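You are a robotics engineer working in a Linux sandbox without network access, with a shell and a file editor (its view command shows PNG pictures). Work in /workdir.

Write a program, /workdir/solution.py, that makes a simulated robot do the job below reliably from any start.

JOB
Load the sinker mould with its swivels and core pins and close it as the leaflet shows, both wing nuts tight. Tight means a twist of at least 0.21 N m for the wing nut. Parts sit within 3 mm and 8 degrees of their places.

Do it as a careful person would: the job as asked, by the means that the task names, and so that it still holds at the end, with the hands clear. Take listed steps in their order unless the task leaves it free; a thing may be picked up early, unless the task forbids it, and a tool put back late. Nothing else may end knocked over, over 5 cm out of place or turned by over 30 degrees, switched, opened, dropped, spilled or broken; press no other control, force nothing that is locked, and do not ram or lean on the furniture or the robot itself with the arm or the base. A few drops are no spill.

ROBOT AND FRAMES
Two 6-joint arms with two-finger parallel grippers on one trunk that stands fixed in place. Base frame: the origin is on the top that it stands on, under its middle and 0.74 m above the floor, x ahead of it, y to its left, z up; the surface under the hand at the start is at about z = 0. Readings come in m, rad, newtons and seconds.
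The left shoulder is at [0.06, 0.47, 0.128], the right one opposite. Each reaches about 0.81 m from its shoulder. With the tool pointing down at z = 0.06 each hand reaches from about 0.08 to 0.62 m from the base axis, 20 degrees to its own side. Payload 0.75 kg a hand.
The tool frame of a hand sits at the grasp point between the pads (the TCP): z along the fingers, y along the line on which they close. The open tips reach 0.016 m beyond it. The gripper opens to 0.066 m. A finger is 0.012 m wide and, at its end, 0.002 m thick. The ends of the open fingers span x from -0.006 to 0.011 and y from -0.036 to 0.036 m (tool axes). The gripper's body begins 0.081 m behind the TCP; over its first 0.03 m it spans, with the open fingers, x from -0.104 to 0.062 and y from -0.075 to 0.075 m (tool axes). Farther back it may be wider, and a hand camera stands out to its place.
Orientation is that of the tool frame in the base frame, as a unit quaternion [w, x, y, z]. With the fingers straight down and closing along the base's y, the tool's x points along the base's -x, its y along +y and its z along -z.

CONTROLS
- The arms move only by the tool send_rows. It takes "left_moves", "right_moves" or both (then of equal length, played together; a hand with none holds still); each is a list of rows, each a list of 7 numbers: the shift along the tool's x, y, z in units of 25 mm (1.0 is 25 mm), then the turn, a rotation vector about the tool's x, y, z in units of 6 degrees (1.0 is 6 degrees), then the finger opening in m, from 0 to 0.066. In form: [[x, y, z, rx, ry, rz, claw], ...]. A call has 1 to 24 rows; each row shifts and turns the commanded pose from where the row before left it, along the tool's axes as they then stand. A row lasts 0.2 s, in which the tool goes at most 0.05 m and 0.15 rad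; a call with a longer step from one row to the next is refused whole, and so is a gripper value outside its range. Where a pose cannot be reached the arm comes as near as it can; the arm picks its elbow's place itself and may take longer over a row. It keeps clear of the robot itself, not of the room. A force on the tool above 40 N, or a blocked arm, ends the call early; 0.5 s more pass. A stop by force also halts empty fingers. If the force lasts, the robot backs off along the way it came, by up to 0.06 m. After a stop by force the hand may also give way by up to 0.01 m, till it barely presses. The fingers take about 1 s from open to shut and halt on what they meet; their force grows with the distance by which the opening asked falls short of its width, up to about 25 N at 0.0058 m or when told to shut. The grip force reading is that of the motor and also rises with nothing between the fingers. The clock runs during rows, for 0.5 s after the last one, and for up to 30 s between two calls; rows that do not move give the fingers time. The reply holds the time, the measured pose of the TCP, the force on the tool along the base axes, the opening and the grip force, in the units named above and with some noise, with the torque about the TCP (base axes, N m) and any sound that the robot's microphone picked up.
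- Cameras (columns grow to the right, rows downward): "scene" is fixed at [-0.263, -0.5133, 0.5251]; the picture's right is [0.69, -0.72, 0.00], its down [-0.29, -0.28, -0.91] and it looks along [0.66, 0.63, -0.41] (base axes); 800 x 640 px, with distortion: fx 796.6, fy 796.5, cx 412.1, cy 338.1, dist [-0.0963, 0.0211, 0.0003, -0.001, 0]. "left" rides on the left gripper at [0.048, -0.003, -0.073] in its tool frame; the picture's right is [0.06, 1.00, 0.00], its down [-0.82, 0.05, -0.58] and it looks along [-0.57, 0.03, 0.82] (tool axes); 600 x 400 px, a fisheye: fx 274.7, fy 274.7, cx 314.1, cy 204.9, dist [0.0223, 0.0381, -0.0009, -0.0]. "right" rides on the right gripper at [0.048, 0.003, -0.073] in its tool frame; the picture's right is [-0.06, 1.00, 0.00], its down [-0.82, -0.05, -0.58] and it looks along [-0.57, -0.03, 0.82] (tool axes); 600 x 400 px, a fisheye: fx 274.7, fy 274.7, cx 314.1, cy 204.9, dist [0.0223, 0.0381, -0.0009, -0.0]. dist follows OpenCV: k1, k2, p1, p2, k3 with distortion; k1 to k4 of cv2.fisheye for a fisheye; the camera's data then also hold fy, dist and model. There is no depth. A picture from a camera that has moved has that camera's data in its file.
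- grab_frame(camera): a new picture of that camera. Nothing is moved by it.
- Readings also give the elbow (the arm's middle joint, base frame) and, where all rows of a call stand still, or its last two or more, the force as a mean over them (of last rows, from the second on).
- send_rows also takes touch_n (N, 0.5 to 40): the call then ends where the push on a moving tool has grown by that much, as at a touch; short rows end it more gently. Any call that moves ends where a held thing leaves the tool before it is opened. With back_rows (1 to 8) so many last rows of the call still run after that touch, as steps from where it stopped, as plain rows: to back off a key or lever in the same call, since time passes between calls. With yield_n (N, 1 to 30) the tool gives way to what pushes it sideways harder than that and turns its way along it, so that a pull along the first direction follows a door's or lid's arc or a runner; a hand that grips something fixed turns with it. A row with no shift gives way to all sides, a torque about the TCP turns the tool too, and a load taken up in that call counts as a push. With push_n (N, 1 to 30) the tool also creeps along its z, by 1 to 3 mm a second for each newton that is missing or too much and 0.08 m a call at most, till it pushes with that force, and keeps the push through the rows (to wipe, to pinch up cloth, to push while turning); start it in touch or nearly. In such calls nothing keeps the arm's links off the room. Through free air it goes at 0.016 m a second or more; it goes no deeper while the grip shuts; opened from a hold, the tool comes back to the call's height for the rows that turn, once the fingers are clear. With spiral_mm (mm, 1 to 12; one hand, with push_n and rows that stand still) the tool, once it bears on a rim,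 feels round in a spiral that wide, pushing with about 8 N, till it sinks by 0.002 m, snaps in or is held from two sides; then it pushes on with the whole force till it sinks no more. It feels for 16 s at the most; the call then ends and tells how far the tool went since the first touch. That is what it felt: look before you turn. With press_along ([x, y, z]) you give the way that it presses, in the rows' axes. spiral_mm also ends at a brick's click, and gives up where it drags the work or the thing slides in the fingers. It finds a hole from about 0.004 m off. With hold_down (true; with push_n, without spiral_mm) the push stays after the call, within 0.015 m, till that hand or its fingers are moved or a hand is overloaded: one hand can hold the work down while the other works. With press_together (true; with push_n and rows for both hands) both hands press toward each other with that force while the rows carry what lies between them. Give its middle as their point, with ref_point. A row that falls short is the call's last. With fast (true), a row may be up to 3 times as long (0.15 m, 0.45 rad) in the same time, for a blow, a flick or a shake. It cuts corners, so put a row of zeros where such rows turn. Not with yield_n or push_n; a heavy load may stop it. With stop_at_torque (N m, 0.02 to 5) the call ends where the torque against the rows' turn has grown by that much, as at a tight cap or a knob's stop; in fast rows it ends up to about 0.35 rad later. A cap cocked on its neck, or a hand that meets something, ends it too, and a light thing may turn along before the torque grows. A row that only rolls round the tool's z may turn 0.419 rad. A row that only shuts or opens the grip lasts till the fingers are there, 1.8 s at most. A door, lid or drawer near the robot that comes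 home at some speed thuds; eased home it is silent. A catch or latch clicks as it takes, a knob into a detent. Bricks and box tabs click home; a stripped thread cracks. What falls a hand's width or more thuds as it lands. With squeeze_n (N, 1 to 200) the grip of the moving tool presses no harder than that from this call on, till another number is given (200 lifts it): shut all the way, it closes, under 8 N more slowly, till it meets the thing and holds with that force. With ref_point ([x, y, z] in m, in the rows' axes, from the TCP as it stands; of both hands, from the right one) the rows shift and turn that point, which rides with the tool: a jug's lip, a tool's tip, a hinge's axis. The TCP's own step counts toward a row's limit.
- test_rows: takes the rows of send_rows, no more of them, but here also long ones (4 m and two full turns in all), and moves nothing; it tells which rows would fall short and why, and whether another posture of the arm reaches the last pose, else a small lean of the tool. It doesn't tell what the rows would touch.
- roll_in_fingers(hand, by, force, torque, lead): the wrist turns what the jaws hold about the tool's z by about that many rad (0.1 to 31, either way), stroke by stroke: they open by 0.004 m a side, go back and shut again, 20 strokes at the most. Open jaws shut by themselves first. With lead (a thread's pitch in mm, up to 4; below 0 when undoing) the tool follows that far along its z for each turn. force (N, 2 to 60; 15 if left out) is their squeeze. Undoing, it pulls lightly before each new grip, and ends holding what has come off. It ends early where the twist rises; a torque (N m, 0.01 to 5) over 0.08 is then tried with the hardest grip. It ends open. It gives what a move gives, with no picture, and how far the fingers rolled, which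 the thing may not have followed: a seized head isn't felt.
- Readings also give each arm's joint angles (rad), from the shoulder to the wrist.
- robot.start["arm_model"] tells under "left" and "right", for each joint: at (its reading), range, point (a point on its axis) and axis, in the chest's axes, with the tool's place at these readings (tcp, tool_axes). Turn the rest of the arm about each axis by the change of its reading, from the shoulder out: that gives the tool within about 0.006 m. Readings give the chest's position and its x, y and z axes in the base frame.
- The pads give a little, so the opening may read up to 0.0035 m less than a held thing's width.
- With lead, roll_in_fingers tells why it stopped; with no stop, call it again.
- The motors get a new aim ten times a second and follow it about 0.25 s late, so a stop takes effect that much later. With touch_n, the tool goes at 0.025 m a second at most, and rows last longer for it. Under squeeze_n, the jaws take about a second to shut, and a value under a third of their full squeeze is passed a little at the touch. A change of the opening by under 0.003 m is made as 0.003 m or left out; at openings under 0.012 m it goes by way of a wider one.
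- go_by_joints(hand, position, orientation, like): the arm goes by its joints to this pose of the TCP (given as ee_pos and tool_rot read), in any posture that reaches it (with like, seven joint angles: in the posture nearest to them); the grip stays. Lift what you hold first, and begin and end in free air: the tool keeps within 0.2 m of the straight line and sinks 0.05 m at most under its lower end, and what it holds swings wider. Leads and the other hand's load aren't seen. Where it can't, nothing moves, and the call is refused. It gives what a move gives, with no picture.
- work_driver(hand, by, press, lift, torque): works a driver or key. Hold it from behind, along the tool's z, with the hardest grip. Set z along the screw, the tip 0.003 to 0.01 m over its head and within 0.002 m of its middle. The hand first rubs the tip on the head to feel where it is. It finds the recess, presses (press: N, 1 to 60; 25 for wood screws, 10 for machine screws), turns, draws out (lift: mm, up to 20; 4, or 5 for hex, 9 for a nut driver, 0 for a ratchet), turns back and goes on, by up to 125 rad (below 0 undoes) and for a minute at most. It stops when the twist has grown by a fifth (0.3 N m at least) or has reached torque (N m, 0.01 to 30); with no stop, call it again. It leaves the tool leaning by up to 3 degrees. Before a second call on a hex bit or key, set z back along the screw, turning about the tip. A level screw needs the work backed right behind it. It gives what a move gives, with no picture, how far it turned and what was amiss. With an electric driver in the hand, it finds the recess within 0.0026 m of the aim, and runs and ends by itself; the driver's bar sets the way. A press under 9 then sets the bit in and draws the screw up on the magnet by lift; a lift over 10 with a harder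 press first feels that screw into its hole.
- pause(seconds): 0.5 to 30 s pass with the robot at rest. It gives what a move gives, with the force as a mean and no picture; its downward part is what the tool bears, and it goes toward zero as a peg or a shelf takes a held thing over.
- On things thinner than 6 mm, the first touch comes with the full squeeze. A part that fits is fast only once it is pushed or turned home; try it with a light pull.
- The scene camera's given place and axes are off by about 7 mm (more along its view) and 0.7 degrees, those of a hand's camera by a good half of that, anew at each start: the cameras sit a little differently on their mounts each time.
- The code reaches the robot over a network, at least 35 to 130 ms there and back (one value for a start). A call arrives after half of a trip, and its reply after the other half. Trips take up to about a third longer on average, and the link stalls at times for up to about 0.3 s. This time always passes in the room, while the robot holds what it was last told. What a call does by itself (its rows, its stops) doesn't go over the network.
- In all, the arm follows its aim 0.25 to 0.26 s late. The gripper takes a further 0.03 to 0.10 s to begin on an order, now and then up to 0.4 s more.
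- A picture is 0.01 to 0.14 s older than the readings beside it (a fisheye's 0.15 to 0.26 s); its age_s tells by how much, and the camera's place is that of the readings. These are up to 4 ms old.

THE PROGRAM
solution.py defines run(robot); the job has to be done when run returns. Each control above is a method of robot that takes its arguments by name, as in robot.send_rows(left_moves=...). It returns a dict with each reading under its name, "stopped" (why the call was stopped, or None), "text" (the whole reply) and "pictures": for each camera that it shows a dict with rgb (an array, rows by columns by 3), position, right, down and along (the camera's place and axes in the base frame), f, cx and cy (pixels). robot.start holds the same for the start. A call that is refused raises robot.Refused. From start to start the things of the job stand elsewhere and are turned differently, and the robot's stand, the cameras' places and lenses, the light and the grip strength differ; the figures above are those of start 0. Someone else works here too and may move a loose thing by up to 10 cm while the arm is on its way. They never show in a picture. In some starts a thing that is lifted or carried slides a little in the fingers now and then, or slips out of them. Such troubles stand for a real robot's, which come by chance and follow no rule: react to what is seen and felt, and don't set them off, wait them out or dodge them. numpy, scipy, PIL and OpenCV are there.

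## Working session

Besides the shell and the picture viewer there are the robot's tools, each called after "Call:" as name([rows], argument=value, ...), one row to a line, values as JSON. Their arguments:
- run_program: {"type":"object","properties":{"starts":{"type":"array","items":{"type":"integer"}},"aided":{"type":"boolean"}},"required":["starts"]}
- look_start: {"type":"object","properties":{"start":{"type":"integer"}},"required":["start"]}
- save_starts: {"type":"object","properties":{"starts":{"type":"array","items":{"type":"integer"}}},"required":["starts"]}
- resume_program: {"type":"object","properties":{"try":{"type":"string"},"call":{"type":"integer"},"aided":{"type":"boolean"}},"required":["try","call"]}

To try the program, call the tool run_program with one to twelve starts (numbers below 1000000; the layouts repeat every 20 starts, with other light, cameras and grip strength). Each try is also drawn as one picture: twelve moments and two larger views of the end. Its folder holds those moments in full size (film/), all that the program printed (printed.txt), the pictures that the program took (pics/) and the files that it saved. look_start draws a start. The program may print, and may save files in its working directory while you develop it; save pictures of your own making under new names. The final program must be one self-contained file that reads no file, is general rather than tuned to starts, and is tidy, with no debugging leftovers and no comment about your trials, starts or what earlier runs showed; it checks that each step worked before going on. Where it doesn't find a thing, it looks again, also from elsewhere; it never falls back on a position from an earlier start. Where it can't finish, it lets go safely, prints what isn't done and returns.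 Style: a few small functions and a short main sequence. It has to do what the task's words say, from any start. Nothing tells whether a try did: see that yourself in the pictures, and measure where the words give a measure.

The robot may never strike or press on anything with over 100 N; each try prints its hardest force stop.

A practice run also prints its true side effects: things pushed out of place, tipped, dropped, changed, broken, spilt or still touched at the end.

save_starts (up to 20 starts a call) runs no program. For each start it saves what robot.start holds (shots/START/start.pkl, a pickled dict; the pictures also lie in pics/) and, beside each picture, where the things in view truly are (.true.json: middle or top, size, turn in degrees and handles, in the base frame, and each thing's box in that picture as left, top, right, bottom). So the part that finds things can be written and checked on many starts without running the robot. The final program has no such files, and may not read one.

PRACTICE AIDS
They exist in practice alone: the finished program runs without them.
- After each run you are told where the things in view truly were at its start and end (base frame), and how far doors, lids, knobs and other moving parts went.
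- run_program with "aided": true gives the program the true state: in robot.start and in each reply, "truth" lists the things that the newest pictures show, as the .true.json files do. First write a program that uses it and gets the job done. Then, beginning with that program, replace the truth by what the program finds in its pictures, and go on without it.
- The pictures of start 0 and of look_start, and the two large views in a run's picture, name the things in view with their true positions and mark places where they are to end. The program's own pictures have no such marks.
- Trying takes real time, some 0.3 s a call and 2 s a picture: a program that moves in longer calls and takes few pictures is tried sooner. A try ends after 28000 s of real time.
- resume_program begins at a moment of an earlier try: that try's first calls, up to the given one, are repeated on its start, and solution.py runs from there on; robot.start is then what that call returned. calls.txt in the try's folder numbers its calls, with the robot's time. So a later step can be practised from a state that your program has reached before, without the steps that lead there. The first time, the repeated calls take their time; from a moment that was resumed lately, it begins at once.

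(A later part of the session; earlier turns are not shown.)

```bash
cd /workdir; cat src/70_moves.py src/75_nuts.py src/80_main.py
```

```text
# --------------------------------------------------------------------- moves

NUDGES = ((0, 0), (0, 0), (0, 0), (0.8, 0), (-0.8, 0), (0, 0.8), (0, -0.8), (0, 0), (1.6, 0), (-1.6, 0))


def aside(cell, arm, tool, opening):
    """A pose back from tool and to one side, for a second view of what lies there."""
    poses = np.array([tool @ shift(x, 40 * side, -50) for x in (0, -15, 15) for side in SIDES])
    return poses[np.argmin(strain(arm, poses, opening, cell.terrain(), 0))]


def backdrop(cell, arm):
    """A pose near the hand's in which the held part shows against the bare board."""
    terrain, outline = cell.terrain(), apply(arm.tool @ arm.held, arm.part.kind.shape.skin)
    eye = (arm.tool @ arm.gauge.mount)[:3, 3]
    moves = np.array([(x, y, 10) for x in range(-80, 81, 20) for y in range(-60, 61, 20)])
    behind = np.vstack([eye + (outline - eye) * (eye[2] + 10 - z) / (eye[2] - outline[:, 2:]) for z in (BOARD_TOP, PLATE_SEAT)])
    clutter = (np.abs(terrain.height(behind + moves[:, None]) - BOARD_TOP) > 1).mean(1)
    tools = twists(np.c_[moves, 0 * moves]) @ arm.tool
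    return tools[np.argmin(strain(arm, tools, arm.opening, terrain, 0) + 5 * clutter + np.linalg.norm(moves, axis=1) / 100)]


def lose(part):
    part.last_seen, part.pose = part.pose, None
    raise Trouble(f"the {part.kind.name} is not where it was")


def pick(cell, arm, part, grasp, width):
    cell.use(arm)
    cell.travel(arm, aside(cell, arm, part.pose @ grasp, width + 9), width + 9)
    pictures = [cell.look(arm)]
    find_part(cell, part, pictures)
    arm.glide(shift(z=35) @ part.pose @ grasp, 0.4)
    arm.glide(shift(z=20) @ part.pose @ grasp)
    pictures.append(cell.look(arm))
    if not find_part(cell, part, pictures) or agreement(part.kind.shape, part.pose, pictures[1:], cell.things(part)) < 0.2:
        lose(part)
    arm.run_in(shift(z=4) @ part.pose @ grasp, PAD, 1.5)
    arm.sink(shift(z=0.3) @ part.pose @ grasp, PAD)
    arm.grip(0)
    if not max(width - 6, 1) < arm.opening < width + 2:
        lose(part)
    held = inv(arm.tool) @ part.pose
    arm.part, arm.held, arm.span = part, shift(y=-apply(held, apply(grasp, PAD))[1]) @ held, arm.opening
    way = part.goal[:3, 3] - part.pose[:3, 3]
    arm.lift(30 + (max(way[2] + part.kind.entry - 12, 0) if np.hypot(*way[:2]) < 20 else 0))
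    check_hold(cell, arm)


def check_hold(cell, arm):
    if not arm.holds:
        raise Trouble(f"the {arm.part.kind.name} has slipped out of the fingers")
    cell.look(arm)
    slid = has_slid(arm, arm.views[-1:])
    if slid:
        arm.glide(shift(-8, 0, 8) @ arm.tool)
        cell.look(arm)
        arm.views = arm.views[-2:]
        slid = has_slid(arm, arm.views)
    arm.held, _ = see_held(arm, arm.views, slid)


def foot(arm, goal):
    """The point of the tool that lies under the held part's origin, level with its underside, when it is at goal."""
    bottom = apply(goal, arm.part.kind.shape.skin)[:, 2].min()
    return apply(arm.held @ inv(goal), np.r_[goal[:2, 3], bottom])


def has_entered(cell, arm, goal):
    """Whether the held part is down over its studs; one that is held up has slid or turned in the fingers."""
    cell.look(arm)
    held, _ = see_held(arm, arm.views[-1:], has_slid(arm, arm.views[-1:]))
    holes = [(STUD_X, END_Y * side, goal[2, 3]) for side in SIDES] if arm.load else [goal[:3, 3]]
    motion = arm.tool @ held @ inv(goal)
    return apply(motion, holes)[:, 2].max() < STUD_TOP - 1.5 and angle(motion[:3, 2], Z) < 15


def lower(cell, arm, goal, entry):
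    """Lowers the held part to goal, which it can first meet entry mm higher; tells whether it went in."""
    target, point = goal @ inv(arm.held), foot(arm, goal)
    arm.run_in(shift(z=entry + (3 if arm.load else 1.5)) @ target, point, 0.9 if entry else 2.5)
    arm.sink(shift(z=max(entry - 6, 0.3)) @ target, point)
    miss = arm.miss(target, point)
    if entry < 4:
        return miss[2] > -1.8 or entry == 0
    if -miss[2] > entry - min(3.5, entry / 2) or np.hypot(*miss[:2]) > 3:
        return False
    if arm.part.kind is NUT:
        return has_entered(cell, arm, goal)
    if arm.load and not has_entered(cell, arm, goal):
        arm.wiggle(point)
        arm.sink(shift(z=entry - 9) @ target, point)
        if not has_entered(cell, arm, goal):
            return False
    for attempt in range(7):
        if arm.sink(shift(z=0.8) @ target, point, 3) or arm.miss(target, point)[2] > -2.5:
            break
        if attempt % 2:
            arm.lift(4)
        else:
            arm.wiggle(point)
    return True


def put(cell, arm, goal, entry):
    """Brings the held part to goal, trying a little to each side if it is held up."""
    for nudge in NUDGES:
        cell.travel(arm, shift(z=entry + 28) @ goal @ inv(arm.held))
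        check_hold(cell, arm)
        arm.glide(shift(z=entry + 14) @ goal @ inv(arm.held))
        check_hold(cell, arm)
        if lower(cell, arm, pose(arm.tool[:3, :2] @ nudge * (1, 1, 0)) @ goal, entry):
            return
        arm.glide(shift(z=entry + 26) @ goal @ inv(arm.held), 0.25)
        if not arm.load:
            cell.travel(arm, backdrop(cell, arm))
        arm.views = []
        check_hold(cell, arm)
    raise Trouble(f"the {arm.part.kind.name} does not go in")


def look_back(cell, arm, part):
    """Draws the open hand back from a part and finds it from two sides."""
    tool = arm.tool
    arm.glide(pose(30 * unit(Z - tool[2, 1] * tool[:3, 1])) @ tool)
    pictures = [cell.look(arm)]
    arm.glide(shift(z=10) @ aside(cell, arm, tool, arm.opening), 0.4)
    pictures.append(cell.look(arm))
    if part.kind is NUT and part.pose[2, 3] < PARTING:
        place, part.pose = apply(part.pose, NUT.landmark), None
        _, part.pose = recognise(cell, NUT, place, pictures, cell.ground(), NUT.lying())
    if not find_part(cell, part, pictures):
        lose(part)


def let_go(cell, arm, rest):
    """Opens the fingers and looks where the part has come to lie."""
    part = arm.part
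    arm.grip(arm.span + 8.5)
    part.pose, arm.part = rest, None
    look_back(cell, arm, part)


def is_seated(part):
    offset = (part.pose - part.goal)[:3, 3]
    errors = part.kind.mismatch(part.pose, part.goal)
    if part.kind is NUT:
        errors = max(np.hypot(*offset[:2]), offset[2]), angle(part.pose[:3, 2], Z)
    return all(np.less(errors, part.kind.play))


def carry(cell, part):
    """Takes a part one stage nearer to its goal."""
    route, kind = Route(cell.arms, part, cell.terrain(part)), part.kind
    arm, part.pose, grasp, width = route.first_grasp(part.pose)
    pick(cell, arm, part, grasp, width)
    end, rest, final = route.destination(arm, True)
    put(cell, arm, end, kind.entry if final else 0)
    let_go(cell, arm, arm.tool @ arm.held if final and kind.entry > 6 else rest)


def recover(cell):
    """Gets the working hand free and empty after a trouble."""
    arm = cell.active
    part = arm.part
    if part and arm.holds:
        arm.lift(max(100 - apply(arm.tool, PAD)[2], 10))
        check_hold(cell, arm)
        end, rest, _ = Route(cell.arms, part, cell.terrain(part)).destination(arm, False)
        put(cell, arm, end, 0)
        let_go(cell, arm, rest)
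    else:
        if part:
            part.last_seen, part.pose, arm.part = arm.tool @ arm.held, None, None
        arm.grip(max(arm.opening + 8, arm.asked))
        arm.lift(30)


# ----------------------------------------------------------------- wing nuts
# The fingers close on a nut's hub between its wings, turn it by half a turn, and open wide to go back.

LOOSE, WIDE = 16.0, 44.0
HUB = np.array([PAD_X, 0, TIP_Z - 5])       # the point of the tool that stays on the stud's axis
STROKE, STROKE_END, LAST_ROLL = 3.5, 1.9, 2.85
TIGHT = 0.33                                # N m beyond the wrist's own friction


def stance(cell, part):
    """The arm that turns a nut best, and its tool pose with the fingers between the wings."""
    terrain, options = cell.terrain(part), []
    hub = pose((*part.goal[:2, 3], THREAD_TOP + 4))
    heading = turn(Z, np.degrees(np.arctan2(part.pose[1, 0], part.pose[0, 0])))
    for arm in cell.arms:
        for lean in (0, 4, 8, 12):
            tool = hub @ turn(np.cross((hub - arm.gauge.stand)[:3, 3], Z), lean) @ heading @ DOWN @ pose(-HUB)
            roll = arm.joints_for(tool)[5]
            cost = strain(arm, tool @ twists(np.outer(np.arange(-2, 2.6, 0.5) - roll, np.r_[0, 0, 0, Z])), WIDE, terrain, 30)
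            options.append((cost.max() + lean / 30, arm, tool @ turn(Z, np.degrees((roll + 2.4) % np.pi - 2.4 - roll))))
    cost, arm, tool = min(options, key=lambda option: option[0])
    if np.isinf(cost):
        raise Failure("a wing nut cannot be reached on its stud")
    return arm, tool


def creep(arm):
    """Rolls the wrist on a little and gives the twist that this takes."""
    arm.roll(arm.aim[5] + 0.1)
    return arm.twist


def stroke(arm, idle):
    """Turns the nut on by half a turn; tells whether it came tight on the way."""
    for _ in range(6):
        stopped = not arm.roll(STROKE_END, stop_at_torque=0.2)
        readings = [arm.twist]
        while arm.aim[5] < LAST_ROLL and (readings[-1] > idle + 0.1 or stopped and len(readings) < 4):
            readings.append(creep(arm))
            if np.mean(readings[-2:]) > idle + TIGHT:
                return True
        if arm.aim[5] > STROKE_END - 0.1:
            break
    return False


def centre(arm, tool):
    for _ in range(4):
        arm.nudge(HUB, np.array([np.r_[0.6 * arm.miss(tool, HUB), 0, 0, 0]]))
        if np.abs(arm.miss(tool, HUB)).max() < 2:
            return


def tighten(cell, part):
    """Runs a nut down its stud till it is tight, and looks that it is down on its collar."""
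    arm, tool = stance(cell, part)
    cell.use(arm)
    cell.travel(arm, shift(z=30) @ tool @ turn(Z, -29), WIDE)
    cell.look(arm)
    arm.run_in(tool @ turn(Z, -29), HUB, 1.5)
    arm.swing([arm.joints_for(tool @ turn(Z, -29))])
    idle = np.mean([creep(arm) for _ in range(6)][1:])
    for count in range(18):
        arm.grip(LOOSE if count < 3 and part.pose[2, 3] > THREAD_TOP - 1.5 else 0)
        tight = stroke(arm, idle)
        if tight:
            arm.roll(arm.reading[5] - 0.1)
        arm.grip(WIDE)
        if tight:
            break
        arm.roll(STROKE_END - STROKE)
        centre(arm, tool)
    look_back(cell, arm, part)
    if not tight or part.pose[2, 3] > NUT_SEAT + 2.5:
        raise Trouble("a wing nut does not run down its stud")


# ----------------------------------------------------------------------- job

def fit(cell, part):
    """Gets one part into its place, making good what goes wrong on the way."""
    stuck, reason = False, f"the {part.kind.name} does not stay in its place"
    for _ in range(16):
        try:
            if stuck:
                recover(cell)
            stuck = False
            if part.pose is None:
                find_again(cell, part)
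            if not is_seated(part):
                carry(cell, part)
                continue
            if part.kind is NUT:
                tighten(cell, part)
            else:
                part.pose = pose((*part.pose[:2, 3], part.goal[2, 3]))
            part.fitted = True
            return
        except Trouble as trouble:
            stuck, reason = True, trouble
    raise Failure(reason)


def review(cell, parts):
    """Looks once more at the parts that the upper half will hide, and puts back any that has shifted."""
    for kind in (SWIVEL, PIN):
        group = [part for part in parts if part.kind is kind]
        pictures = cell.inspect(group[1].goal[:3, 3], 45, 2)
        for part in group:
            if not find_part(cell, part, pictures):
                part.last_seen, part.pose = part.pose, None
            part.fitted = False
    for part in parts:
        if not part.fitted:
            fit(cell, part)


def stand_clear(cell):
    """Gets both hands empty and away from the mould."""
    with suppress(Trouble):
        if cell.active and cell.active.part:
            recover(cell)
    with suppress(Trouble):
        if cell.active:
            cell.park(cell.active)


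def run(robot):
    cell = Cell(robot)
    inner, outer = cell.parts[:8], cell.parts[8:]
    try:
        for arm in cell.arms:
            cell.get_bearings(arm)
        with suppress(Failure):
            search(cell, missing(outer))
        for part in inner:
            fit(cell, part)
        review(cell, inner)
        for part in outer:
            fit(cell, part)
        print("The mould is loaded and closed, and both wing nuts are tight.")
    except (Failure, Trouble) as reason:
        print(f"Stopped: {reason}. Not done:", ", ".join(part.kind.name for part in cell.parts if not part.fitted))
    stand_clear(cell)
```

```bash
cd /workdir; cat src/25_kinds.py src/55_route.py src/50_arm.py
```

```text
# --------------------------------------------------------------------- parts

PAD_X, TIP_Z = 3.4, 14.6
STAY, DOWN = np.eye(4), turn(Y, 180)


def pinch(point, closing, approach, depth):
    """The tool pose that has point between its pads, depth mm back from their tips."""
    return pose(point, np.c_[np.cross(closing, approach), closing, approach]) @ shift(-PAD_X, 0, depth - TIP_Z)


def pinches(point, closing, depth, pitches, rolls=(0,), sides=SIDES):
    """Grasps at point from above, pitched about the closing line and rolled about the line across it."""
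    grasps = []
    for roll in rolls:
        for pitch in pitches:
            R = (turn(np.cross(closing, -Z), roll) @ turn(closing, pitch))[:3, :3]
            grasps += [pinch(point, side * R @ closing, -R @ Z, depth) for side in sides]
    return grasps


def turns(axis, count):
    return [turn(axis, 360 * k / count) for k in range(count)]


def products(first, second):
    return [A @ B for A in first for B in second]


@dataclass(eq=False)
class Grip:
    width: float                # between the pads
    grasps: list                # tool poses in the part's frame
    slant: float = 38.0         # how far from level the line between the pads may be


@dataclass(eq=False)
class Kind:
    name: str
    shape: Shape
    grips: list
    alike: list                 # motions that leave the part looking the same
    rests: list                 # its poses on a level surface through the origin, the usual one first
    entry: float                # how far above its goal it can first meet the mould
    landmark: tuple = (0, 0, 0)
    play: tuple = (3.5, 6)      # by how many mm and degrees it may seem off its goal
    weight: float = 0.0
    lean: float = 90.0          # how far the hand may lean at the goal
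    setdowns: list = None       # pairs of a pose to let go of it in and the rest that it then takes
    propped: tuple = ()         # how it may lean on an edge
    bite: float = 3.0           # how far past its middle the fingertips may reach in a makeshift grasp

    def lying(self):
        """The ways in which it may lie, turned every way."""
        poses = products(turns(Z, 24), [*self.rests, *self.propped])
        return [T for n, T in enumerate(poses) if all(self.mismatch(T, U)[1] > 6 for U in poses[:n])]

    def mismatch(self, A, B):
        """How far two of its poses are apart, in mm and in degrees."""
        turned, axis = (inv(B) @ A @ np.array(self.alike))[:, :3, :3], self.shape.axis
        cosines = turned @ axis @ axis if axis.any() else (np.trace(turned, axis1=1, axis2=2) - 1) / 2
        return np.linalg.norm(A[:3, 3] - B[:3, 3]), np.degrees(np.arccos(np.clip(cosines.max(), -1, 1)))


@dataclass(eq=False)
class Part:
    kind: Kind
    pose: np.ndarray            # None while its place is not known
    goal: np.ndarray
    fitted: bool = False
    last_seen: np.ndarray = None


def make_nut_kind():
    """A nut is held by its wing tips. One that lies is turned up so far that it falls on its foot when let go.

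    Where its tips cannot be taken it is first laid out by its hub's faces, with the fingers just short of the wings.
    """
    tips, lying = (0, 0, 13.2), shift(z=9.5) @ turn(X, 118)
    rests = [STAY, lying] + [shift(z=6.9) @ turn(X, 97.5) @ turn(Z, roll) for roll in (-13.5, 13.5)]
    by_tips = pinches(tips, X, 6, (0, 10, 20, 30)) + pinches(tips, X, 3, range(45, 181, 15))
    for pitch in range(0, 26, 5):
        point = apply(lying, tips) + apply(turn(X, pitch), (0, pitch / 12, 0))
        by_tips += [inv(lying) @ G for G in pinches(point, X, 3 - pitch / 21, [pitch])]
    by_hub = [turn(X, -90) @ G for pitch in range(-24, 25, 12) for G in pinches((0, -4.5, 0), Y, -1 - abs(pitch) / 30, [pitch])]
    tipped = [(shift(0, -6.8, 1) @ turn(X, a) @ shift(y=6.8), STAY) for a in (15, 25, 31, 37)]
    setdowns = [(T @ A, T @ B) for T in turns(Z, 12) for A, B in [(STAY, STAY), (lying, lying)] + tipped]
    return Kind("wing nut", make_nut(), [Grip(30.8, by_tips, 8), Grip(9.0, by_hub)], turns(Z, 2), rests,
                STUD_TOP - THREAD_TOP, (0, 0, 7), (2.5, 12), lean=35, setdowns=setdowns,
                propped=[turn(X, 62) @ turn(Z, roll) for roll in (-15, 0, 15)], bite=-0.5)


DOWEL = Kind("dowel", make_dowel(),
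             [Grip(8.0, pinches((0, 0, 8.5), Y, 4.5, range(-40, 41, 5), sides=(1,))
                   + pinches((0, 0, 7.5), Y, 0.7, (45, 50, 55, 60)))],
             products(turns(Z, 24), turns(X, 2)), [shift(z=13.3), shift(z=4) @ turn(Y, 90)], 13.6)
SWIVEL = Kind("swivel", make_swivel(), [Grip(9.5, pinches((0, 0, 0), Y, 4, (0, 10, 20, 30), range(-50, 51, 10)))],
              products(turns(Z, 2), turns(X, 2)), [shift(z=4.7) @ turn(X, a) for a in (0, -25, 25, -50, 50)], 2.5,
              play=(1.8, 3.5), setdowns=[(shift(z=4.7 + drop), shift(z=4.7)) for drop in (0, 3, 6)])
PIN = Kind("core pin", make_pin(), [Grip(12.0, pinches((2, 0, 0), Y, 4, (-30, -15, 0, 15, 30)))], turns(X, 36),
           [shift(z=5.9), shift(z=6.5) @ turn(Y, 4.2)], 2.5, play=(1.8, 3.5))
UPPER = Kind("upper half", make_upper(), [Grip(58.0, pinches((8, 0, 10), X, 4, range(-24, 25, 6)))],
             [STAY], [STAY], STUD_TOP - PARTING, (8, 0, 14), (2, 2.5), weight=4.3)
PLATE = Kind("sprue plate", make_plate(),
             [Grip(26.0, [G for y in (9, 12, 15, 20) for pitch in range(-40, 41, 10)
                          for G in pinches((0, y, 4.5 + abs(pitch) / 20), X, 3.2, [pitch])])],
             turns(Z, 2), [STAY], STUD_TOP - PLATE_SEAT, (0, 14, 8), (2.2, 4), weight=1.5)
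COLLAR = Kind("collar", make_collar(), [Grip(15.6, pinches((0, 0, 0.8), Y, 3.5, range(0, 51, 10)))],
              products(turns(Z, 24), turns(X, 2)), [shift(z=4.5), shift(z=7.7) @ turn(Y, 90)], STUD_TOP - COLLAR_SEAT)
NUT = make_nut_kind()


def make_parts():
    """The parts in the leaflet's order, at their places on the board, each with its goal."""
    studs = [(STUD_X, END_Y * side) for side in SIDES]
    return ([Part(DOWEL, shift(85, 310 + 20 * side, 34.5), shift(DOWEL_X, END_Y * side, 37.7)) for side in (-1, 1)]
            + [Part(SWIVEL, shift(-85, y, 30.3), shift(11.7, goal, 36.5)) for y, goal in zip(RESTS, CAVITIES[::-1])]
            + [Part(PIN, shift(-98.3, -y, 31) @ turn(Y, -1.3), shift(9.0, -goal, 36.6)) for y, goal in zip(RESTS, CAVITIES[::-1])]
            + [Part(UPPER, shift(2, 255, 26), shift(STUD_X, 0, PARTING)),
               Part(PLATE, shift(95, -255, 26), shift(STUD_X, 0, PLATE_SEAT))]
            + [Part(COLLAR, None, shift(*stud, COLLAR_SEAT + 4.5)) for stud in studs]
            + [Part(NUT, None, shift(*stud, THREAD_TOP)) for stud in studs])


# ------------------------------------------------------------------ planning

def strain(arm, tools, opening, terrain, rise=15, give=0.0):
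    """How awkward each of these tool poses is.

    It is infinite where the arm cannot come down to it from rise mm above, or lacks more than give mm of room.
    """
    shape, tools = tools.shape[:-2], tools.reshape(-1, 4, 4)
    cost, (local, levels) = np.full(len(tools), np.inf), hand_points(opening)
    downward = np.flatnonzero(tools[:, 2, 2] < -0.3)
    for some in np.array_split(downward, len(downward) // 2000 + 1) if len(downward) else []:
        q = arm.joints_for(shift(z=rise) @ tools[some])
        room = np.minimum(slack(q), slack(arm.joints_for(tools[some])))
        some, q, room = (values[room > -0.01 * give] for values in (some, q, room))
        points = local @ tools[some, :3, :3].transpose(0, 2, 1) + tools[some, None, :3, 3]
        lack = terrain.crowding(points, levels)
        some, q, room, points, lack = (values[lack <= give] for values in (some, q, room, points, lack))
        near, fair = (terrain.crowding(points, levels + k) for k in (1, 2))
        tilt = np.arccos(np.minimum(-tools[some, 2, 2], 1))
        cost[some] = (lack + 0.6 * np.minimum(near, 2) + 0.1 * np.minimum(fair, 3) + 1.5 * tilt ** 2
                      + 6 * np.maximum(0.3 - room, 0) + 2 * np.maximum(-0.5 - q[:, 2], 0)
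                      + 0.3 * q[:, 3] ** 2 + 0.03 * q[:, 5] ** 2)
    return cost.reshape(shape)


class Route:
    """The easiest way of a part to its goal, by way of free spots on the board if that helps."""

    SPOTS = [shift(x, y, BOARD_TOP) for x in (-115, -75) for y in range(-100, 101, 50)]

    def __init__(self, arms, part, terrain):
        self.arms, self.kind, self.terrain = arms, part.kind, terrain
        kind, outline = part.kind, part.kind.shape.skin
        stops = [(part.goal, part.goal)] + [
            (spot @ A, spot @ B) for spot in self.SPOTS for A, B in kind.setdowns or [kind.rests[:1] * 2]
            if terrain.is_bare(apply(spot @ B, outline))]
        self.ends, self.rests = np.array(stops).transpose(1, 0, 2, 3)
        self.to_go = np.r_[0, np.full(len(stops) - 1, np.inf)]
        drops, falls = np.array([difference(*stop) for stop in stops]).T
        tolls = 1 + drops / 5 + falls / 100 + np.maximum(falls - 30, 0) / 10
        takes = [self.strains(arm, self.rests, kind.grips, 7).min(1) for arm in arms]
        self.puts = [self.put_strains(arm, kind.grips).min(1) for arm in arms]
        for _ in range(4):
            onward = [(take + onward).min(1) for take, onward in zip(takes, self.onward())]
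            self.to_go[1:] = (tolls + np.min(onward, axis=0))[1:]

    def strains(self, arm, poses, grips, room, rise=15, give=0.0):
        """The strain for each pose, each way that the part looks alike there, and each grasp."""
        costs = []
        for grip in grips:
            tools = poses[:, None, None] @ np.array(self.kind.alike)[:, None] @ np.array(grip.grasps)
            level = np.abs(tools[..., 2, 1]) < np.sin(np.radians(grip.slant))
            costs.append(np.full(level.shape, np.inf))
            costs[-1][level] = strain(arm, tools[level], grip.width + room, self.terrain, rise, give)
        return np.concatenate(costs, -1)

    def put_strains(self, arm, grips, give=0.0):
        costs = self.strains(arm, self.ends, grips, 4, give=give)
        costs[0] = self.strains(arm, self.ends[:1], grips, 4, self.kind.entry + 14, give)[0]
        costs[0, :, [angle(G[:3, 2], -Z) > self.kind.lean for grip in grips for G in grip.grasps]] = np.inf
        return costs

    def onward(self):
        """For each arm and grasp, the strain that is still to come once the part is in the hand."""
        return [(puts + self.to_go[:, None]).min(0) for puts in self.puts]

    def first_grasp(self, start):
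        """The arm, the like pose, the grasp and its width to begin with from start."""
        costs = np.array([self.strains(arm, start[None], self.kind.grips, 7, give=0.8)[0] + onward
                          for arm, onward in zip(self.arms, self.onward())])
        if np.isinf(costs.min()):
            return self.any_grasp(start)
        a, k, g = np.unravel_index(costs.argmin(), costs.shape)
        grasp, width = [(G, grip.width) for grip in self.kind.grips for G in grip.grasps][g]
        return self.arms[a], start @ self.kind.alike[k], grasp, width

    def any_grasp(self, start):
        """The like for a part that lies awkwardly: whatever grasp across its middle there is room for."""
        middle, options = apply(start, self.kind.landmark), []
        outline = apply(start, self.kind.shape.edges(apply(inv(start), 1e4 * Z))[0]) - middle
        for heading in turns(Z, 24):
            beside, along = (outline @ heading[:3, :2]).T
            low, high = np.percentile(along[np.abs(beside) < 6], (0, 100))
            closing = heading[:3, 1]
            tools = pinches(middle + closing * (low + high) / 2, closing, self.kind.bite,
                            (-30, -15, 0, 15, 30), (-20, -10, 0, 10, 20), (1,))
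            for arm in self.arms if high - low < OPEN - 12 else []:
                costs = strain(arm, np.array(tools), high - low + 5, self.terrain) + (high - low) / 4
                options.append((costs.min(), arm, inv(start) @ tools[costs.argmin()], high - low))
        cost, arm, grasp, width = min(options, key=lambda option: option[0])
        if np.isinf(cost):
            raise Trouble(f"the {self.kind.name} cannot be reached")
        return arm, start, grasp, width

    def destination(self, arm, to_goal):
        """Where to let go of the part as the hand now holds it, where it will then lie, and whether that is its goal."""
        costs = self.put_strains(arm, [Grip(arm.span + 1, [inv(arm.held)])], 2.5)[..., 0] + np.minimum(self.to_go, 100)[:, None]
        costs[0] += 0 if to_goal else np.inf
        if np.isinf(costs.min()):
            return (self.any_spot(arm),) * 2 + (False,)
        n, k = np.unravel_index(costs.argmin(), costs.shape)
        return self.ends[n] @ self.kind.alike[k], self.rests[n] @ self.kind.alike[k], n == 0

    def any_spot(self, arm):
        """A pose just over the bare board for a part that the hand cannot turn to one of its rests."""
        outline = self.kind.shape.skin
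        lowest = max(apply(arm.held, outline)[:, 2].max(), TIP_Z + 2)
        tools = products(self.SPOTS, [T @ shift(z=lowest + 0.5) @ DOWN for T in turns(Z, 24)])
        costs = strain(arm, np.array(tools), arm.opening + 7, self.terrain)
        costs += [0 if self.terrain.is_bare(apply(tool @ arm.held, outline)) else 100 for tool in tools]
        return tools[costs.argmin()] @ arm.held


# ----------------------------------------------------------------------- arm

OPEN = 66.0
PAD = np.array([PAD_X, 0, TIP_Z - 4])
SAG = np.array([0, 3.1, 2.3, 6, 6, 0]) / 1000       # rad that each joint gives to one N m
DRAG = np.array([3.5, 1.6, 7, 0, 0, 2]) / 1000      # rad that it trails its aim by; the shoulder, to one N m


class Trouble(Exception):
    """A step did not work out as planned."""


class Failure(Exception):
    """The job cannot go on."""


class Arm:
    """Drives one arm in the board's frame, making up for its joints' sag and offsets."""

    def __init__(self, robot, side):
        self.robot, self.side = robot, side
        start = robot.start
        self.shoulder = shift(*1000 * np.add(start["chest position"], start["arm_model"][side]["point"][1]))
        self.gauge = Gauge(self.shoulder, MOUNTS[side])
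        self.aim, self.asked = None, OPEN
        self.part, self.held, self.span, self.views = None, None, 0.0, []
        self.read(start)

    def read(self, reply):
        axes = Rotation.from_quat(np.roll(reply[self.side + "_tool_rot"], -1)).as_matrix()
        self.reading = backward(inv(self.shoulder) @ pose(1000 * np.array(reply[self.side + "_ee_pos"]), axes))
        self.opening = 1000 * reply[self.side + "_opening"]
        self.reply = reply

    @property
    def joints(self):
        return self.reading + self.gauge.offsets

    @property
    def tool(self):
        return self.gauge.stand @ forward(self.joints)

    @property
    def holds(self):
        return self.part is not None and self.opening > max(self.span - 5, self.span / 2)

    @property
    def load(self):
        return self.part.kind.weight if self.part else 0.0

    @property
    def push(self):
        """How hard the hand bears down, in N; the joints' friction makes up to 4 N of it."""
        return self.reply[self.side + "_ft_force"][2] + self.load

    @property
    def twist(self):
        """How hard the wrist rolls on, in N m, its friction included."""
        return -self.tool[:3, 2] @ self.reply[self.side + "_wrist_torque"]

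    def joints_for(self, tool):
        return backward(inv(self.gauge.stand) @ tool)

    def aim_for(self, joints):
        return joints - self.gauge.offsets - SAG * moments(joints, self.load)

    def take_over(self):
        """Sets the motors' aim afresh, to where the arm is."""
        self.aim = self.aim_for(self.joints)
        T = self.shoulder @ forward(self.aim)
        self.read(self.robot.go_by_joints(hand=self.side, position=(T[:3, 3] / 1000).tolist(),
                                          orientation=np.roll(Rotation.from_matrix(T[:3, :3]).as_quat(), 1).tolist()))

    def play(self, aims, **options):
        """Plays joint aims, a row for each; tells whether they ran to their end."""
        poses = forward(np.vstack([self.aim, aims]))
        steps = [untwist(inv(A) @ B) for A, B in zip(poses, poses[1:])]
        rows = [np.r_[s[:3] / 25, np.degrees(s[3:]) / 6, min(self.asked, OPEN) / 1000].round(6).tolist() for s in steps]
        for first in range(0, len(rows), 24):
            self.read(self.robot.send_rows(**{self.side + "_moves": rows[first:first + 24]}, **options))
            if self.reply["stopped"]:
                self.take_over()
                return False
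        self.aim = aims[-1]
        return True

    def send(self, aims):
        if not self.play(aims):
            raise Trouble(f"the {self.side} arm was stopped")

    def roll(self, to, **options):
        """Rolls the wrist about the line between the middles of the pads; tells whether it got there."""
        way = to - self.aim[5]
        rolls = twists(np.outer(np.linspace(0, way, 2 + int(abs(way) / 0.148))[1:], np.r_[0, 0, 0, Z]))
        return self.play(backward(forward(self.aim) @ shift(PAD_X) @ rolls @ shift(-PAD_X)), **options)

    def swing(self, corners, pace=1.0):
        """Runs along straight lines in joint space through corners, easing in and out."""
        corners = [self.aim] + [self.aim_for(corner) for corner in corners]
        line = np.vstack([np.linspace(a, b, 8, False) for a, b in zip(corners, corners[1:])] + corners[-1:])
        poses = forward(line)
        steps = np.array([difference(A, B) for A, B in zip(poses, poses[1:])]) / (38, 7.5)
        rows = np.r_[0, np.cumsum(steps.max(1) + 1e-6)]
        n = int(rows[-1] / pace) + 4
        speed = np.minimum(np.minimum(np.arange(1, n + 1), np.arange(n, 0, -1)), 4)
        along = np.cumsum(speed) / speed.sum() * rows[-1]
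        self.send(np.array([np.interp(along, rows, column) for column in line.T]).T)

    def glide(self, tool, pace=0.15):
        """Goes to tool along a straight line, each joint leaning on its friction."""
        start = self.tool
        way = untwist(inv(start) @ tool)
        n = 1 + int(np.linalg.norm(way[:3]) / 15)
        corners = self.joints_for(start @ twists(np.outer(np.arange(n + 1) / n, way)))
        if slack(corners).min() < -0.03 or np.abs(np.diff(corners, axis=0)).max() > 1:
            raise Trouble(f"a place is out of the {self.side} arm's reach")
        drag = DRAG * (1, moments(self.joints, self.load)[1], 1, 1, 1, 1)
        self.swing(corners + drag * np.clip((corners[-1] - corners[0]) / 0.01, -1, 1), pace)

    def miss(self, tool, point):
        """The way from where a point of the tool is to where it would be at tool."""
        return apply(tool, point) - apply(self.tool, point)

    def nudge(self, point, changes):
        """Plays the present aim with each of these twists, taken about a point of the tool in the board's axes."""
        aim = self.gauge.stand @ forward(self.aim)
        pivot = pose(apply(aim, point))
        self.send(backward(inv(self.gauge.stand) @ pivot @ twists(changes) @ inv(pivot) @ aim))

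    def sink(self, tool, point, stride=2.0):
        """Lowers a point of the tool to its place at tool, steering on the way; tells whether nothing held it up."""
        idle = 0.0
        while idle < (3 if self.push > 6.5 else 12):
            miss = self.miss(tool, point)
            if miss[2] > -0.5:
                return True
            step = min(-miss[2], np.clip(-0.35 * miss[2], stride, 5))
            sideways = unit(miss[:2]) * np.clip((0.4 if idle else 0.8) * np.hypot(*miss[:2]) - 0.15, 0, 2.5)
            yaw = 0.7 * np.clip(untwist(tool @ inv(self.tool))[5], -0.03, 0.03)
            self.nudge(point, np.linspace(0, np.r_[sideways, -step, 0, 0, yaw], 2 + int(step / 3.5))[1:])
            gained = self.miss(tool, point)[2] - miss[2]
            idle = idle + max(step, 1) if gained < 0.3 * step else 0
        return False

    def run_in(self, tool, point, within):
        """Brings a point of the tool down to within so many mm of its place at tool, backing off to try again."""
        lead = np.zeros(3)
        for attempt in range(6):
            if attempt or self.miss(tool, point)[2] > -6 or difference(self.tool, tool)[1] > 1.5:
                self.glide(pose(lead + 20 * Z) @ tool, 0.3)
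                self.glide(pose(lead + 9 * Z) @ tool)
            lead += np.r_[0.6 * self.miss(tool, point)[:2], 1]
            self.sink(tool, point)
            if np.hypot(*self.miss(tool, point)[:2]) < within * (1 + attempt / 6):
                return
        raise Trouble(f"the {self.side} hand does not get to its place")

    def wiggle(self, point):
        """Circles and twists a little, farther sideways since the arm is softer that way."""
        outward = unit((self.tool[:3, 3] - self.gauge.stand[:3, 3]) * (1, 1, 0))
        a = np.linspace(0, 4 * np.pi, 24)[:, None]
        circle = np.c_[5 * np.cos(a) * outward + 10 * np.sin(a) * np.cross(Z, outward), 0.02 * np.sin(1.5 * a) * Z]
        self.nudge(point, circle * np.sin(a / 4))

    def grip(self, opening):
        self.asked = opening
        self.play([self.aim])

    def lift(self, height):
        self.glide(shift(z=height) @ self.tool)

    def picture(self):
        return Picture(self.robot.grab_frame(camera=self.side)["pictures"][self.side])
```

```bash
cd /workdir; cat dev/dbg.py dev/full.py dev/summ.sh dev/smoke.py; ls dev; cat dev/plantest.py | head -40; cat dev/tools.py | tail -50
```

```text
import resource,pickle,time,os,sys,traceback
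np.set_printoptions(precision=2,suppress=True,linewidth=200)
_LIMIT=[1500]; _LOG=open('log.txt','w'); _N=[0]; _DRAW=[True]; _IMS={}; _T0=time.time()
def LOG(*a):
    print('%4d'%_N[0],*a,file=_LOG,flush=True)
def P6(T):
    v=untwist(T); return '[%.2f %.2f %.2f | %.1f %.1f %.1f]'%(*v[:3],*np.degrees(v[3:]))
class Counted:
    def __init__(s,r): s.r=r; s.start=r.start; s.Refused=r.Refused
    def __getattr__(s,n):
        def f(**k):
            _N[0]+=1
            if _N[0]>_LIMIT[0]: raise SystemError('call limit')
            out=getattr(s.r,n)(**k)
            if out.get('stopped'): LOG('STOPPED',n,out['stopped'][:300].replace('\n',' '))
            t=out.get('text','')
            if 'sound' in t or 'hear' in t: LOG('SOUND',[l for l in t.split('\n') if 'sound' in l or 'hear' in l])
            if 'truth' in out: s.truth=out['truth']
            return out
        return f
def _wrap(owner,name,after):
    f=getattr(owner,name) if not isinstance(owner,dict) else owner[name]
    def g(*a,**k):
        r=f(*a,**k); after(r,*a,**k); return r
    if isinstance(owner,dict): owner[name]=g
    else: setattr(owner,name,g)
def _draw(pic,things,others,color):
    key=pic.n=pic.number
    if key not in _IMS:
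        _IMS[key]=cv2.resize((255*(pic.rgb[...,::-1]/255.)**0.8).astype(np.uint8),None,fx=2,fy=2,interpolation=cv2.INTER_CUBIC)
        while len(_IMS)>4: _IMS.pop(next(iter(_IMS)))
    im=_IMS[key]
    P,_=visible_edges(pic,things,others,pic.frame)
    if len(P):
        for u in (pic.project(P)+0.5)*2-0.5: cv2.circle(im,(int(u[0]*16),int(u[1]*16)),10,color,-1,cv2.LINE_AA,4)
    cv2.imwrite('o%04d.jpg'%pic.n,im,[1,88])
def _look(pic,cell,arm,*a,**k):
    LOG('look',arm.side,'%.2f'%pic.share,'tip',apply(arm.tool,PAD).round(1),'corr',apply(arm.tool,PAD)-_BEFORE[0],'open %.1f'%arm.opening)
    _draw(pic,cell.things(),pic.fingers+([(arm.part.kind.shape,arm.tool@arm.held)] if arm.part else []),(0,255,0))
    pickle.dump(dict(camera=pic.camera,tool=arm.tool,opening=arm.opening,side=arm.side,mount=arm.gauge.mount,reading=arm.reading,held=arm.held if arm.part else None,
        part=cell.parts.index(arm.part) if arm.part else None,poses=[p.pose for p in cell.parts]),open('v%04d.pkl'%_N[0],'wb'))
_wrap(Cell,'look',_look)
_BEFORE=[0]
_wrap(Arm,'picture',lambda r,arm:(_BEFORE.__setitem__(0,apply(arm.tool,PAD)),setattr(r,'number',_N[0])))
def _refit(r,shape,T,pictures,frame,*a,**k):
    if not _DRAW[0]: return
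    LOG('  refit','%.2f'%r[1],'d',P6(inv(frame)@r[0]@inv(T)@frame),'at',r[0][:3,3],'tilt %.1f %.1f'%(angle(r[0][:3,2],Z),90-angle(r[0][:3,0],Z)))
    _draw(pictures[-1],[(shape,r[0])],pictures[-1].fingers,(255,0,255))
_wrap(globals(),'refit',_refit)
_ag=agreement
def agreement(*a):
    d=_DRAW[0]; _DRAW[0]=False; r=_ag(*a); _DRAW[0]=d; LOG('  agree %.2f'%r); return r
_hs=has_slid
def has_slid(arm,pictures):
    _DRAW[0]=False; r=_hs(arm,pictures); _DRAW[0]=True
    if r: LOG('SLID?',len(pictures))
    return r
_wrap(globals(),'scan',lambda r,shape,T,pictures,frame,*a,**k:_DRAW[0] and difference(r,T)>(0.1,0.1) and LOG('  scan',P6(inv(frame)@r@inv(T)@frame)))
def _miss(tag):
    def f(r,arm,tool,*a,**k):
        p=a[0] if tag=='sink' else PAD; LOG('   ',tag,'z %.1f'%apply(tool,p)[2],'miss',apply(arm.tool,p)-apply(tool,p),'rot',np.degrees(untwist(arm.tool@inv(tool))[3:]).round(1),'push %.1f'%arm.push,r if r is not None else '')
    return f
_wrap(Arm,'glide',_miss('glide')); _wrap(Arm,'sink',_miss('sink'))
_wrap(Arm,'grip',lambda r,arm,*a,**k:LOG('    grip',a,'-> %.1f'%arm.opening,'force',arm.reply[arm.side+'_grasp_force']))
_wrap(Cell,'get_bearings',lambda r,c,arm:LOG('bearings',arm.side,P6(arm.gauge.stand@inv(arm.shoulder)),P6(inv(MOUNTS[arm.side])@arm.gauge.mount)))
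_wrap(Route,'first_grasp',lambda r,route,*a:LOG('=== plan',route.kind.name,r[0].side,'w %.0f'%r[3],'tilt %.0f'%angle((r[1]@r[2])[:3,2],-Z),'q',r[0].joints_for(r[1]@r[2]).round(1)))
_wrap(Route,'destination',lambda r,route,arm,*a:LOG('  = dest',r[0][:3,3],r[2],'part tilt %.0f'%angle(r[0][:3,2],Z),'tilt %.0f'%angle((r[0]@inv(arm.held))[:3,2],-Z),'q',arm.joints_for(r[0]@inv(arm.held)).round(1)))
_wrap(globals(),'lower',lambda r,cell,arm,goal,entry:LOG('  PECK',arm.part.kind.name,'entry',entry,'%.1f%s'%(-arm.miss(goal@inv(arm.held),foot(arm,goal))[2],'' if r else '!')))
_wrap(Arm,'wiggle',lambda r,arm,p:LOG('WIGGLE'))
_wrap(globals(),'has_entered',lambda r,cell,arm,goal:LOG('entered' if r else 'TILTED'))
_wrap(globals(),'stroke',lambda r,arm,idle:LOG('  TIGHT' if r else '  stroke','q %.2f twist %.2f idle %.2f'%(arm.reading[5],arm.twist,idle),'open %.1f'%arm.opening,apply(arm.tool,HUB)))
_wrap(Arm,'roll',lambda r,arm,*a,**k:LOG('    creep q %.2f %.2f'%(arm.reading[5],arm.twist),'aim %.2f open %.1f'%(arm.aim[5],arm.opening),apply(arm.tool,HUB)))
_wrap(globals(),'stance',lambda r,cell,part:LOG('=== plan screw',r[0].side,'tilt %.0f'%angle(r[1][:3,2],-Z),'q',r[0].joints_for(r[1]).round(1)))
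_wrap(globals(),'fit',lambda r,cell,part:save_state(cell,cell.parts.index(part)))
_wrap(globals(),'search',lambda r,cell,*a:save_state(cell,'found'))
_wrap(globals(),'is_seated',lambda r,part:np.linalg.norm(part.pose[:3,3]-part.goal[:3,3])<30 and LOG('SEATED' if r else 'NOTSEATED',part.kind.name,part.pose[:3,3]-part.goal[:3,3],'%.1f deg'%part.kind.mismatch(part.pose,part.goal)[1]))
_rec=recognise
def recognise(cell,kind,place,pictures,terrain,att):
    _DRAW[0]=False; r=_rec(cell,kind,place,pictures,terrain,att); _DRAW[0]=True
    LOG(' recog',kind.name,place.round(),len(pictures),len(att),'%.2f'%r[0],r[1][:3,3].round(1),'tilt %.0f'%angle(r[1][:3,2],Z))
    if r[0]>0.5 and pictures: _draw(pictures[-1],[(kind.shape,r[1])],pictures[-1].fingers,(255,0,255))
    return r
_TROUBLES=[3]
def _tinit(s,*a):
    Exception.__init__(s,*a); LOG('TROUBLE',*a); _TROUBLES[0]-=1
    if _TROUBLES[0]<0: raise SystemError('trouble limit')
Trouble.__init__=_tinit
def save_state(cell,tag=''):
    def arm(a): return dict(gauge=a.gauge.__dict__,aim=a.aim,asked=a.asked,held=a.held,span=a.span,part=cell.parts.index(a.part) if a.part else None,reading=a.reading,opening=a.opening,shoulder=a.shoulder,side=a.side)
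    pickle.dump(dict(arms=[arm(a) for a in cell.arms],active=cell.arms.index(cell.active),parts=[(p.pose,p.fitted,p.last_seen) for p in cell.parts]),open('s%04d.pkl'%_N[0],'wb')); LOG('STATE',tag)
def load_state(robot,f):
    d=pickle.load(open(f,'rb')); _N[0]=int(f[-8:-4]); old=robot.start
    robot.start=pickle.load(open('/workdir/shots/1/start.pkl','rb')); cell=Cell(robot); robot.start=old
    for p,(T,ok,l) in zip(cell.parts,d['parts']): p.pose,p.fitted,p.last_seen=T,ok,l
    for a,s in zip(cell.arms,d['arms']):
        a.gauge.__dict__.update(s.pop('gauge')); a.__dict__.update(s); a.reply=old; a.part=None if s['part'] is None else cell.parts[s['part']]
    cell.active=cell.arms[d['active']]; return cell
def guarded(f):
    def run(robot):
        try: f(Counted(robot))
        except Exception:
            LOG(traceback.format_exc()); print(traceback.format_exc()[-300:])
        print('calls',_N[0],'time %d'%(time.time()-_T0),'cpu %d'%time.process_time(),'MB %d'%(resource.getrusage(0).ru_maxrss/1024))
    return run
_LIMIT[0]=2200; _TROUBLES[0]=10
run=guarded(run)
#!/bin/bash
# summ.sh runs/NNN : short digest of each log
for d in $1_start*; do echo "== $d"; awk '
$2=="PECK"{printf "%s ",$NF; next}
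$2=="==="{printf "\n%s %s/%s ",$1,$4,($5~/left|right/?$5:$6); next}
$2=="=" && $0~/False/{printf "(spot) "; next}
$2~/SEATED/{s=$0; sub(/.*\[/,"[",s); gsub(/  +/," ",s); printf "%s %s",($2=="SEATED"?"ok":"NOT"),s; next}
$2~/TROUBLE|TIGHT|SLID|WIGGLE|TILTED|STOPPED|SOUND|NUT|Traceback/{s=$0; printf "<%s> ",substr(s,1,90); next}
END{print ""}' $d/log.txt; done
# offline smoke test: a kinematic robot that shows stored pictures; only catches crashes
import sys,os,pickle,numpy as np
os.makedirs('/tmp/smoke',exist_ok=True); os.chdir('/tmp/smoke')
g={}; exec(compile(open('/workdir/solution.py').read(),'solution.py','exec'),g)
import ast,builtins
tree=ast.parse(open('/workdir/solution.py').read())
names={n.id for n in ast.walk(tree) if isinstance(n,ast.Name) and isinstance(n.ctx,ast.Load)}
bound={n.id for n in ast.walk(tree) if isinstance(n,ast.Name) and not isinstance(n.ctx,ast.Load)}|{a.arg for a in ast.walk(tree) if isinstance(a,ast.arg)}|{n.name for n in ast.walk(tree) if isinstance(n,(ast.FunctionDef,ast.ExceptHandler))}
print('undefined:',names-bound-set(g)-set(dir(builtins)))
attrs={n.attr for n in ast.walk(tree) if isinstance(n,ast.Attribute) and isinstance(n.value,ast.Name) and n.value.id in('self','cell','arm','part','kind','route','terrain','picture') and isinstance(n.ctx,ast.Load)}
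known={n.attr for n in ast.walk(tree) if isinstance(n,ast.Attribute) and not isinstance(n.ctx,ast.Load)}|bound
print('unknown attrs:',attrs-known)
defs={n.name for n in ast.walk(tree) if isinstance(n,ast.FunctionDef)}|{n.id for s in tree.body if isinstance(s,ast.Assign) for n in ast.walk(s) if isinstance(n,ast.Name) and isinstance(n.ctx,ast.Store)}
print('unused:',{d for d in defs-names-{n.attr for n in ast.walk(tree) if isinstance(n,ast.Attribute)} if not d.startswith('__')})
armdata.pkl
ba.py
base0.py
blob.py
calib.py
calib2.py
calib3.py
calib4.py
dbg.py
det.py
droptest.py
ed.py
fing.py
full.py
kin.py
leaf.py
leaf2.py
m0.py
m1.py
mont.py
nut12.pkl
nutplan.py
nx.py
plantest.py
plot.py
r1.py
r2.py
servoplot.py
servostat.py
smoke.py
summ.sh
t1.py
t2.py
t3.py
tools.py
views.pkl
x1.py
x10.py
x11.py
x2.py
x3.py
x4.py
x5.py
x6.py
x7.py
x8.py
x9.py
import sys; sys.path.insert(0,'/workdir/dev')
from tools import *
load('10','20','25','30','35','40','45','50','55','60','65','67','70','75')
class R: pass
YB={0:110,18:110,5:60,17:-40,13:-90}
def fake(st):
    r=R(); r.start=pickle.load(open(f'/workdir/shots/{st%20}/start.pkl','rb')); c=Cell(r)
    for a in c.arms: a.gauge.stand=shift(-360,-YB.get(st%20,10))@a.shoulder
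    return c
def desc(a,T): q=a.joints_for(T); return 'tilt %2d el %5.2f r %4.1f %4.1f %4.1f'%(angle(T[:3,2],-Z),q[2],q[3],q[4],q[5])
def chain(c,p):
    for k in range(5):
        t=time.time(); r=Route(c.arms,p,c.terrain(p))
        try: a,p.pose,g,w=r.first_grasp(p.pose); a.held=inv(g); end,rest,final=r.destination(a,True)
        except Trouble as e: print(e); break
        print('%-11s %-5s w%.0f'%(p.kind.name,a.side,w),desc(a,p.pose@g),'|',desc(a,end@g),final or (*end[:2,3].round().tolist(),round(angle(end[:3,2],Z))),'%.1fs'%(time.time()-t)); p.pose=rest if end is not rest else shift(*end[:2,3],18)@NUT.rests[1]
        if final: break
if __name__=='__main__':
  for st in map(int,sys.argv[1:]):
    c=fake(st); print('start',st)
    for p in c.parts[:10]: chain(c,p)
    for p,T in zip(c.parts[10:],(shift(28,-140,22.5),shift(3,-200,22.5),shift(40,-337,18)@turn(Z,30)@NUT.rests[1],pose((68.7,-401.5,5.1),Rotation.from_matrix(np.array([[-.67,-.68,.28],[.57,-.23,.79],[-.48,.69,.54]]).T).as_matrix()))): p.pose=T; chain(c,p)
    for p in c.parts[12:]:
        p.pose=p.goal; a,T=stance(c,p); print('screw',a.side,desc(a,T))
    im=(255*(pic.rgb[...,::-1]/255.)**gamma).astype(np.uint8)
    x0,y0,x1,y1=[int(v) for v in (crop or (0,0,*pic.size))]
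    x0=max(x0,0);y0=max(y0,0)
    im=cv2.resize(im[y0:y1,x0:x1],None,fx=scale,fy=scale,interpolation=cv2.INTER_CUBIC)
    for P,c in zip(groups,[(0,255,0),(255,0,255),(255,255,0),(0,0,255),(255,0,0)]*9):
        if len(P)==0: continue
        uv=pic.project(P) if np.shape(P)[-1]==3 else np.array(P)
        for u in (uv-(x0,y0)+0.5)*scale-0.5:
            if np.abs(u).max()<1e4: cv2.circle(im,(int(u[0]*16),int(u[1]*16)),int(r*12),c,-1,cv2.LINE_AA,4)
    return im
def ortho(pic,origin,u,v,ur,vr,k=8,step=5,gamma=0.8):
    """image of plane origin+a*u+b*v ; a horizontal in ur, b vertical (up) in vr"""
    a=np.linspace(ur[0],ur[1],int(abs(ur[1]-ur[0])*k));b=np.linspace(vr[1],vr[0],int(abs(vr[1]-vr[0])*k))
    A,B=np.meshgrid(a,b); P=np.array(origin)+A[...,None]*u+B[...,None]*v
    im=cv2.remap(pic.rgb[...,::-1].copy(),pic.project(P).astype(np.float32),None,cv2.INTER_CUBIC)
    im=(255*(im/255.)**gamma).astype(np.uint8); o=im.copy()
    for t in range(-400,400,step):
        i=np.abs(a-t).argmin(); j=np.abs(b-t).argmin()
        if 0<i<len(a)-1:
            cv2.line(o,(i,0),(i,len(b)),(0,255,255) if t%10==0 else (255,255,0),1)
            if t%10==0: cv2.putText(im,str(t),(i-10,12),0,.45,(0,255,0)); cv2.putText(o,str(t),(i-10,12),0,.45,(0,255,0))
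        if 0<j<len(b)-1:
            cv2.line(o,(0,j),(len(a),j),(0,255,255) if t%10==0 else (255,255,0),1)
            if t%10==0: cv2.putText(im,str(t),(0,j+4),0,.45,(0,255,0)); cv2.putText(o,str(t),(0,j+4),0,.45,(0,255,0))
    return cv2.addWeighted(im,.75,o,.25,0)
def getviews(g,f='/workdir/dev/views.pkl'):
    V=pickle.load(open(f,'rb'))
    for v in V:
        v['pic']=g['Picture'](v['shot']); v['pic'].camera=v['camera']
    return V
def best_views(g,V,point,normal,n=3,half=20,u=None,v=None):
    sc=[]
    u_,v_=g['across'](np.array(normal,float))
    for w in V:
        pic=w['pic']; eye=pic.camera[:3,3]; P=np.array(point)+np.array([(a*u_+b*v_)*half for a in np.linspace(-1,1,5) for b in np.linspace(-1,1,5)])
        ok=pic.inside(pic.project(P))
        for s,T in g['fingers_at'](pic.camera@g['inv'](w['mount']),w['w']): ok&=~s.hides(g['apply'](g['inv'](T),eye),g['apply'](g['inv'](T),P),0)
        d=eye-point; sc.append(ok.mean()**3*max(0,g['unit'](d)@normal)**2/np.linalg.norm(d))
    return [V[i] for i in np.argsort(sc)[::-1][:n]]
def runviews(g,d,lo=0,hi=10**9):
    V=[]; N=[int(f[-8:-4]) for f in sorted(glob.glob(d+'/v*.pkl'))]
    P=sorted([f for f in glob.glob(d+'/pics/*.png') if '/000_' not in f],key=lambda f:int(f.split('/')[-1].split('_')[0]))
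    F=dict(zip(N[::-1],P[::-1]))
    for f in sorted(glob.glob(d+'/v*.pkl')):
        n=int(f[-8:-4])
        if not lo<=n<=hi: continue
        v=pickle.load(open(f,'rb')); v['n']=n; v['file']=F[n]; V.append(v)
    return V
def picture(g,v):
    p=g['Picture'](shot(v['file'])); p.camera=v['camera']; p.tool=v['tool']; p.fingers=g['fingers_at'](v['tool'],v['opening']); p.screen(p.fingers); return p
```

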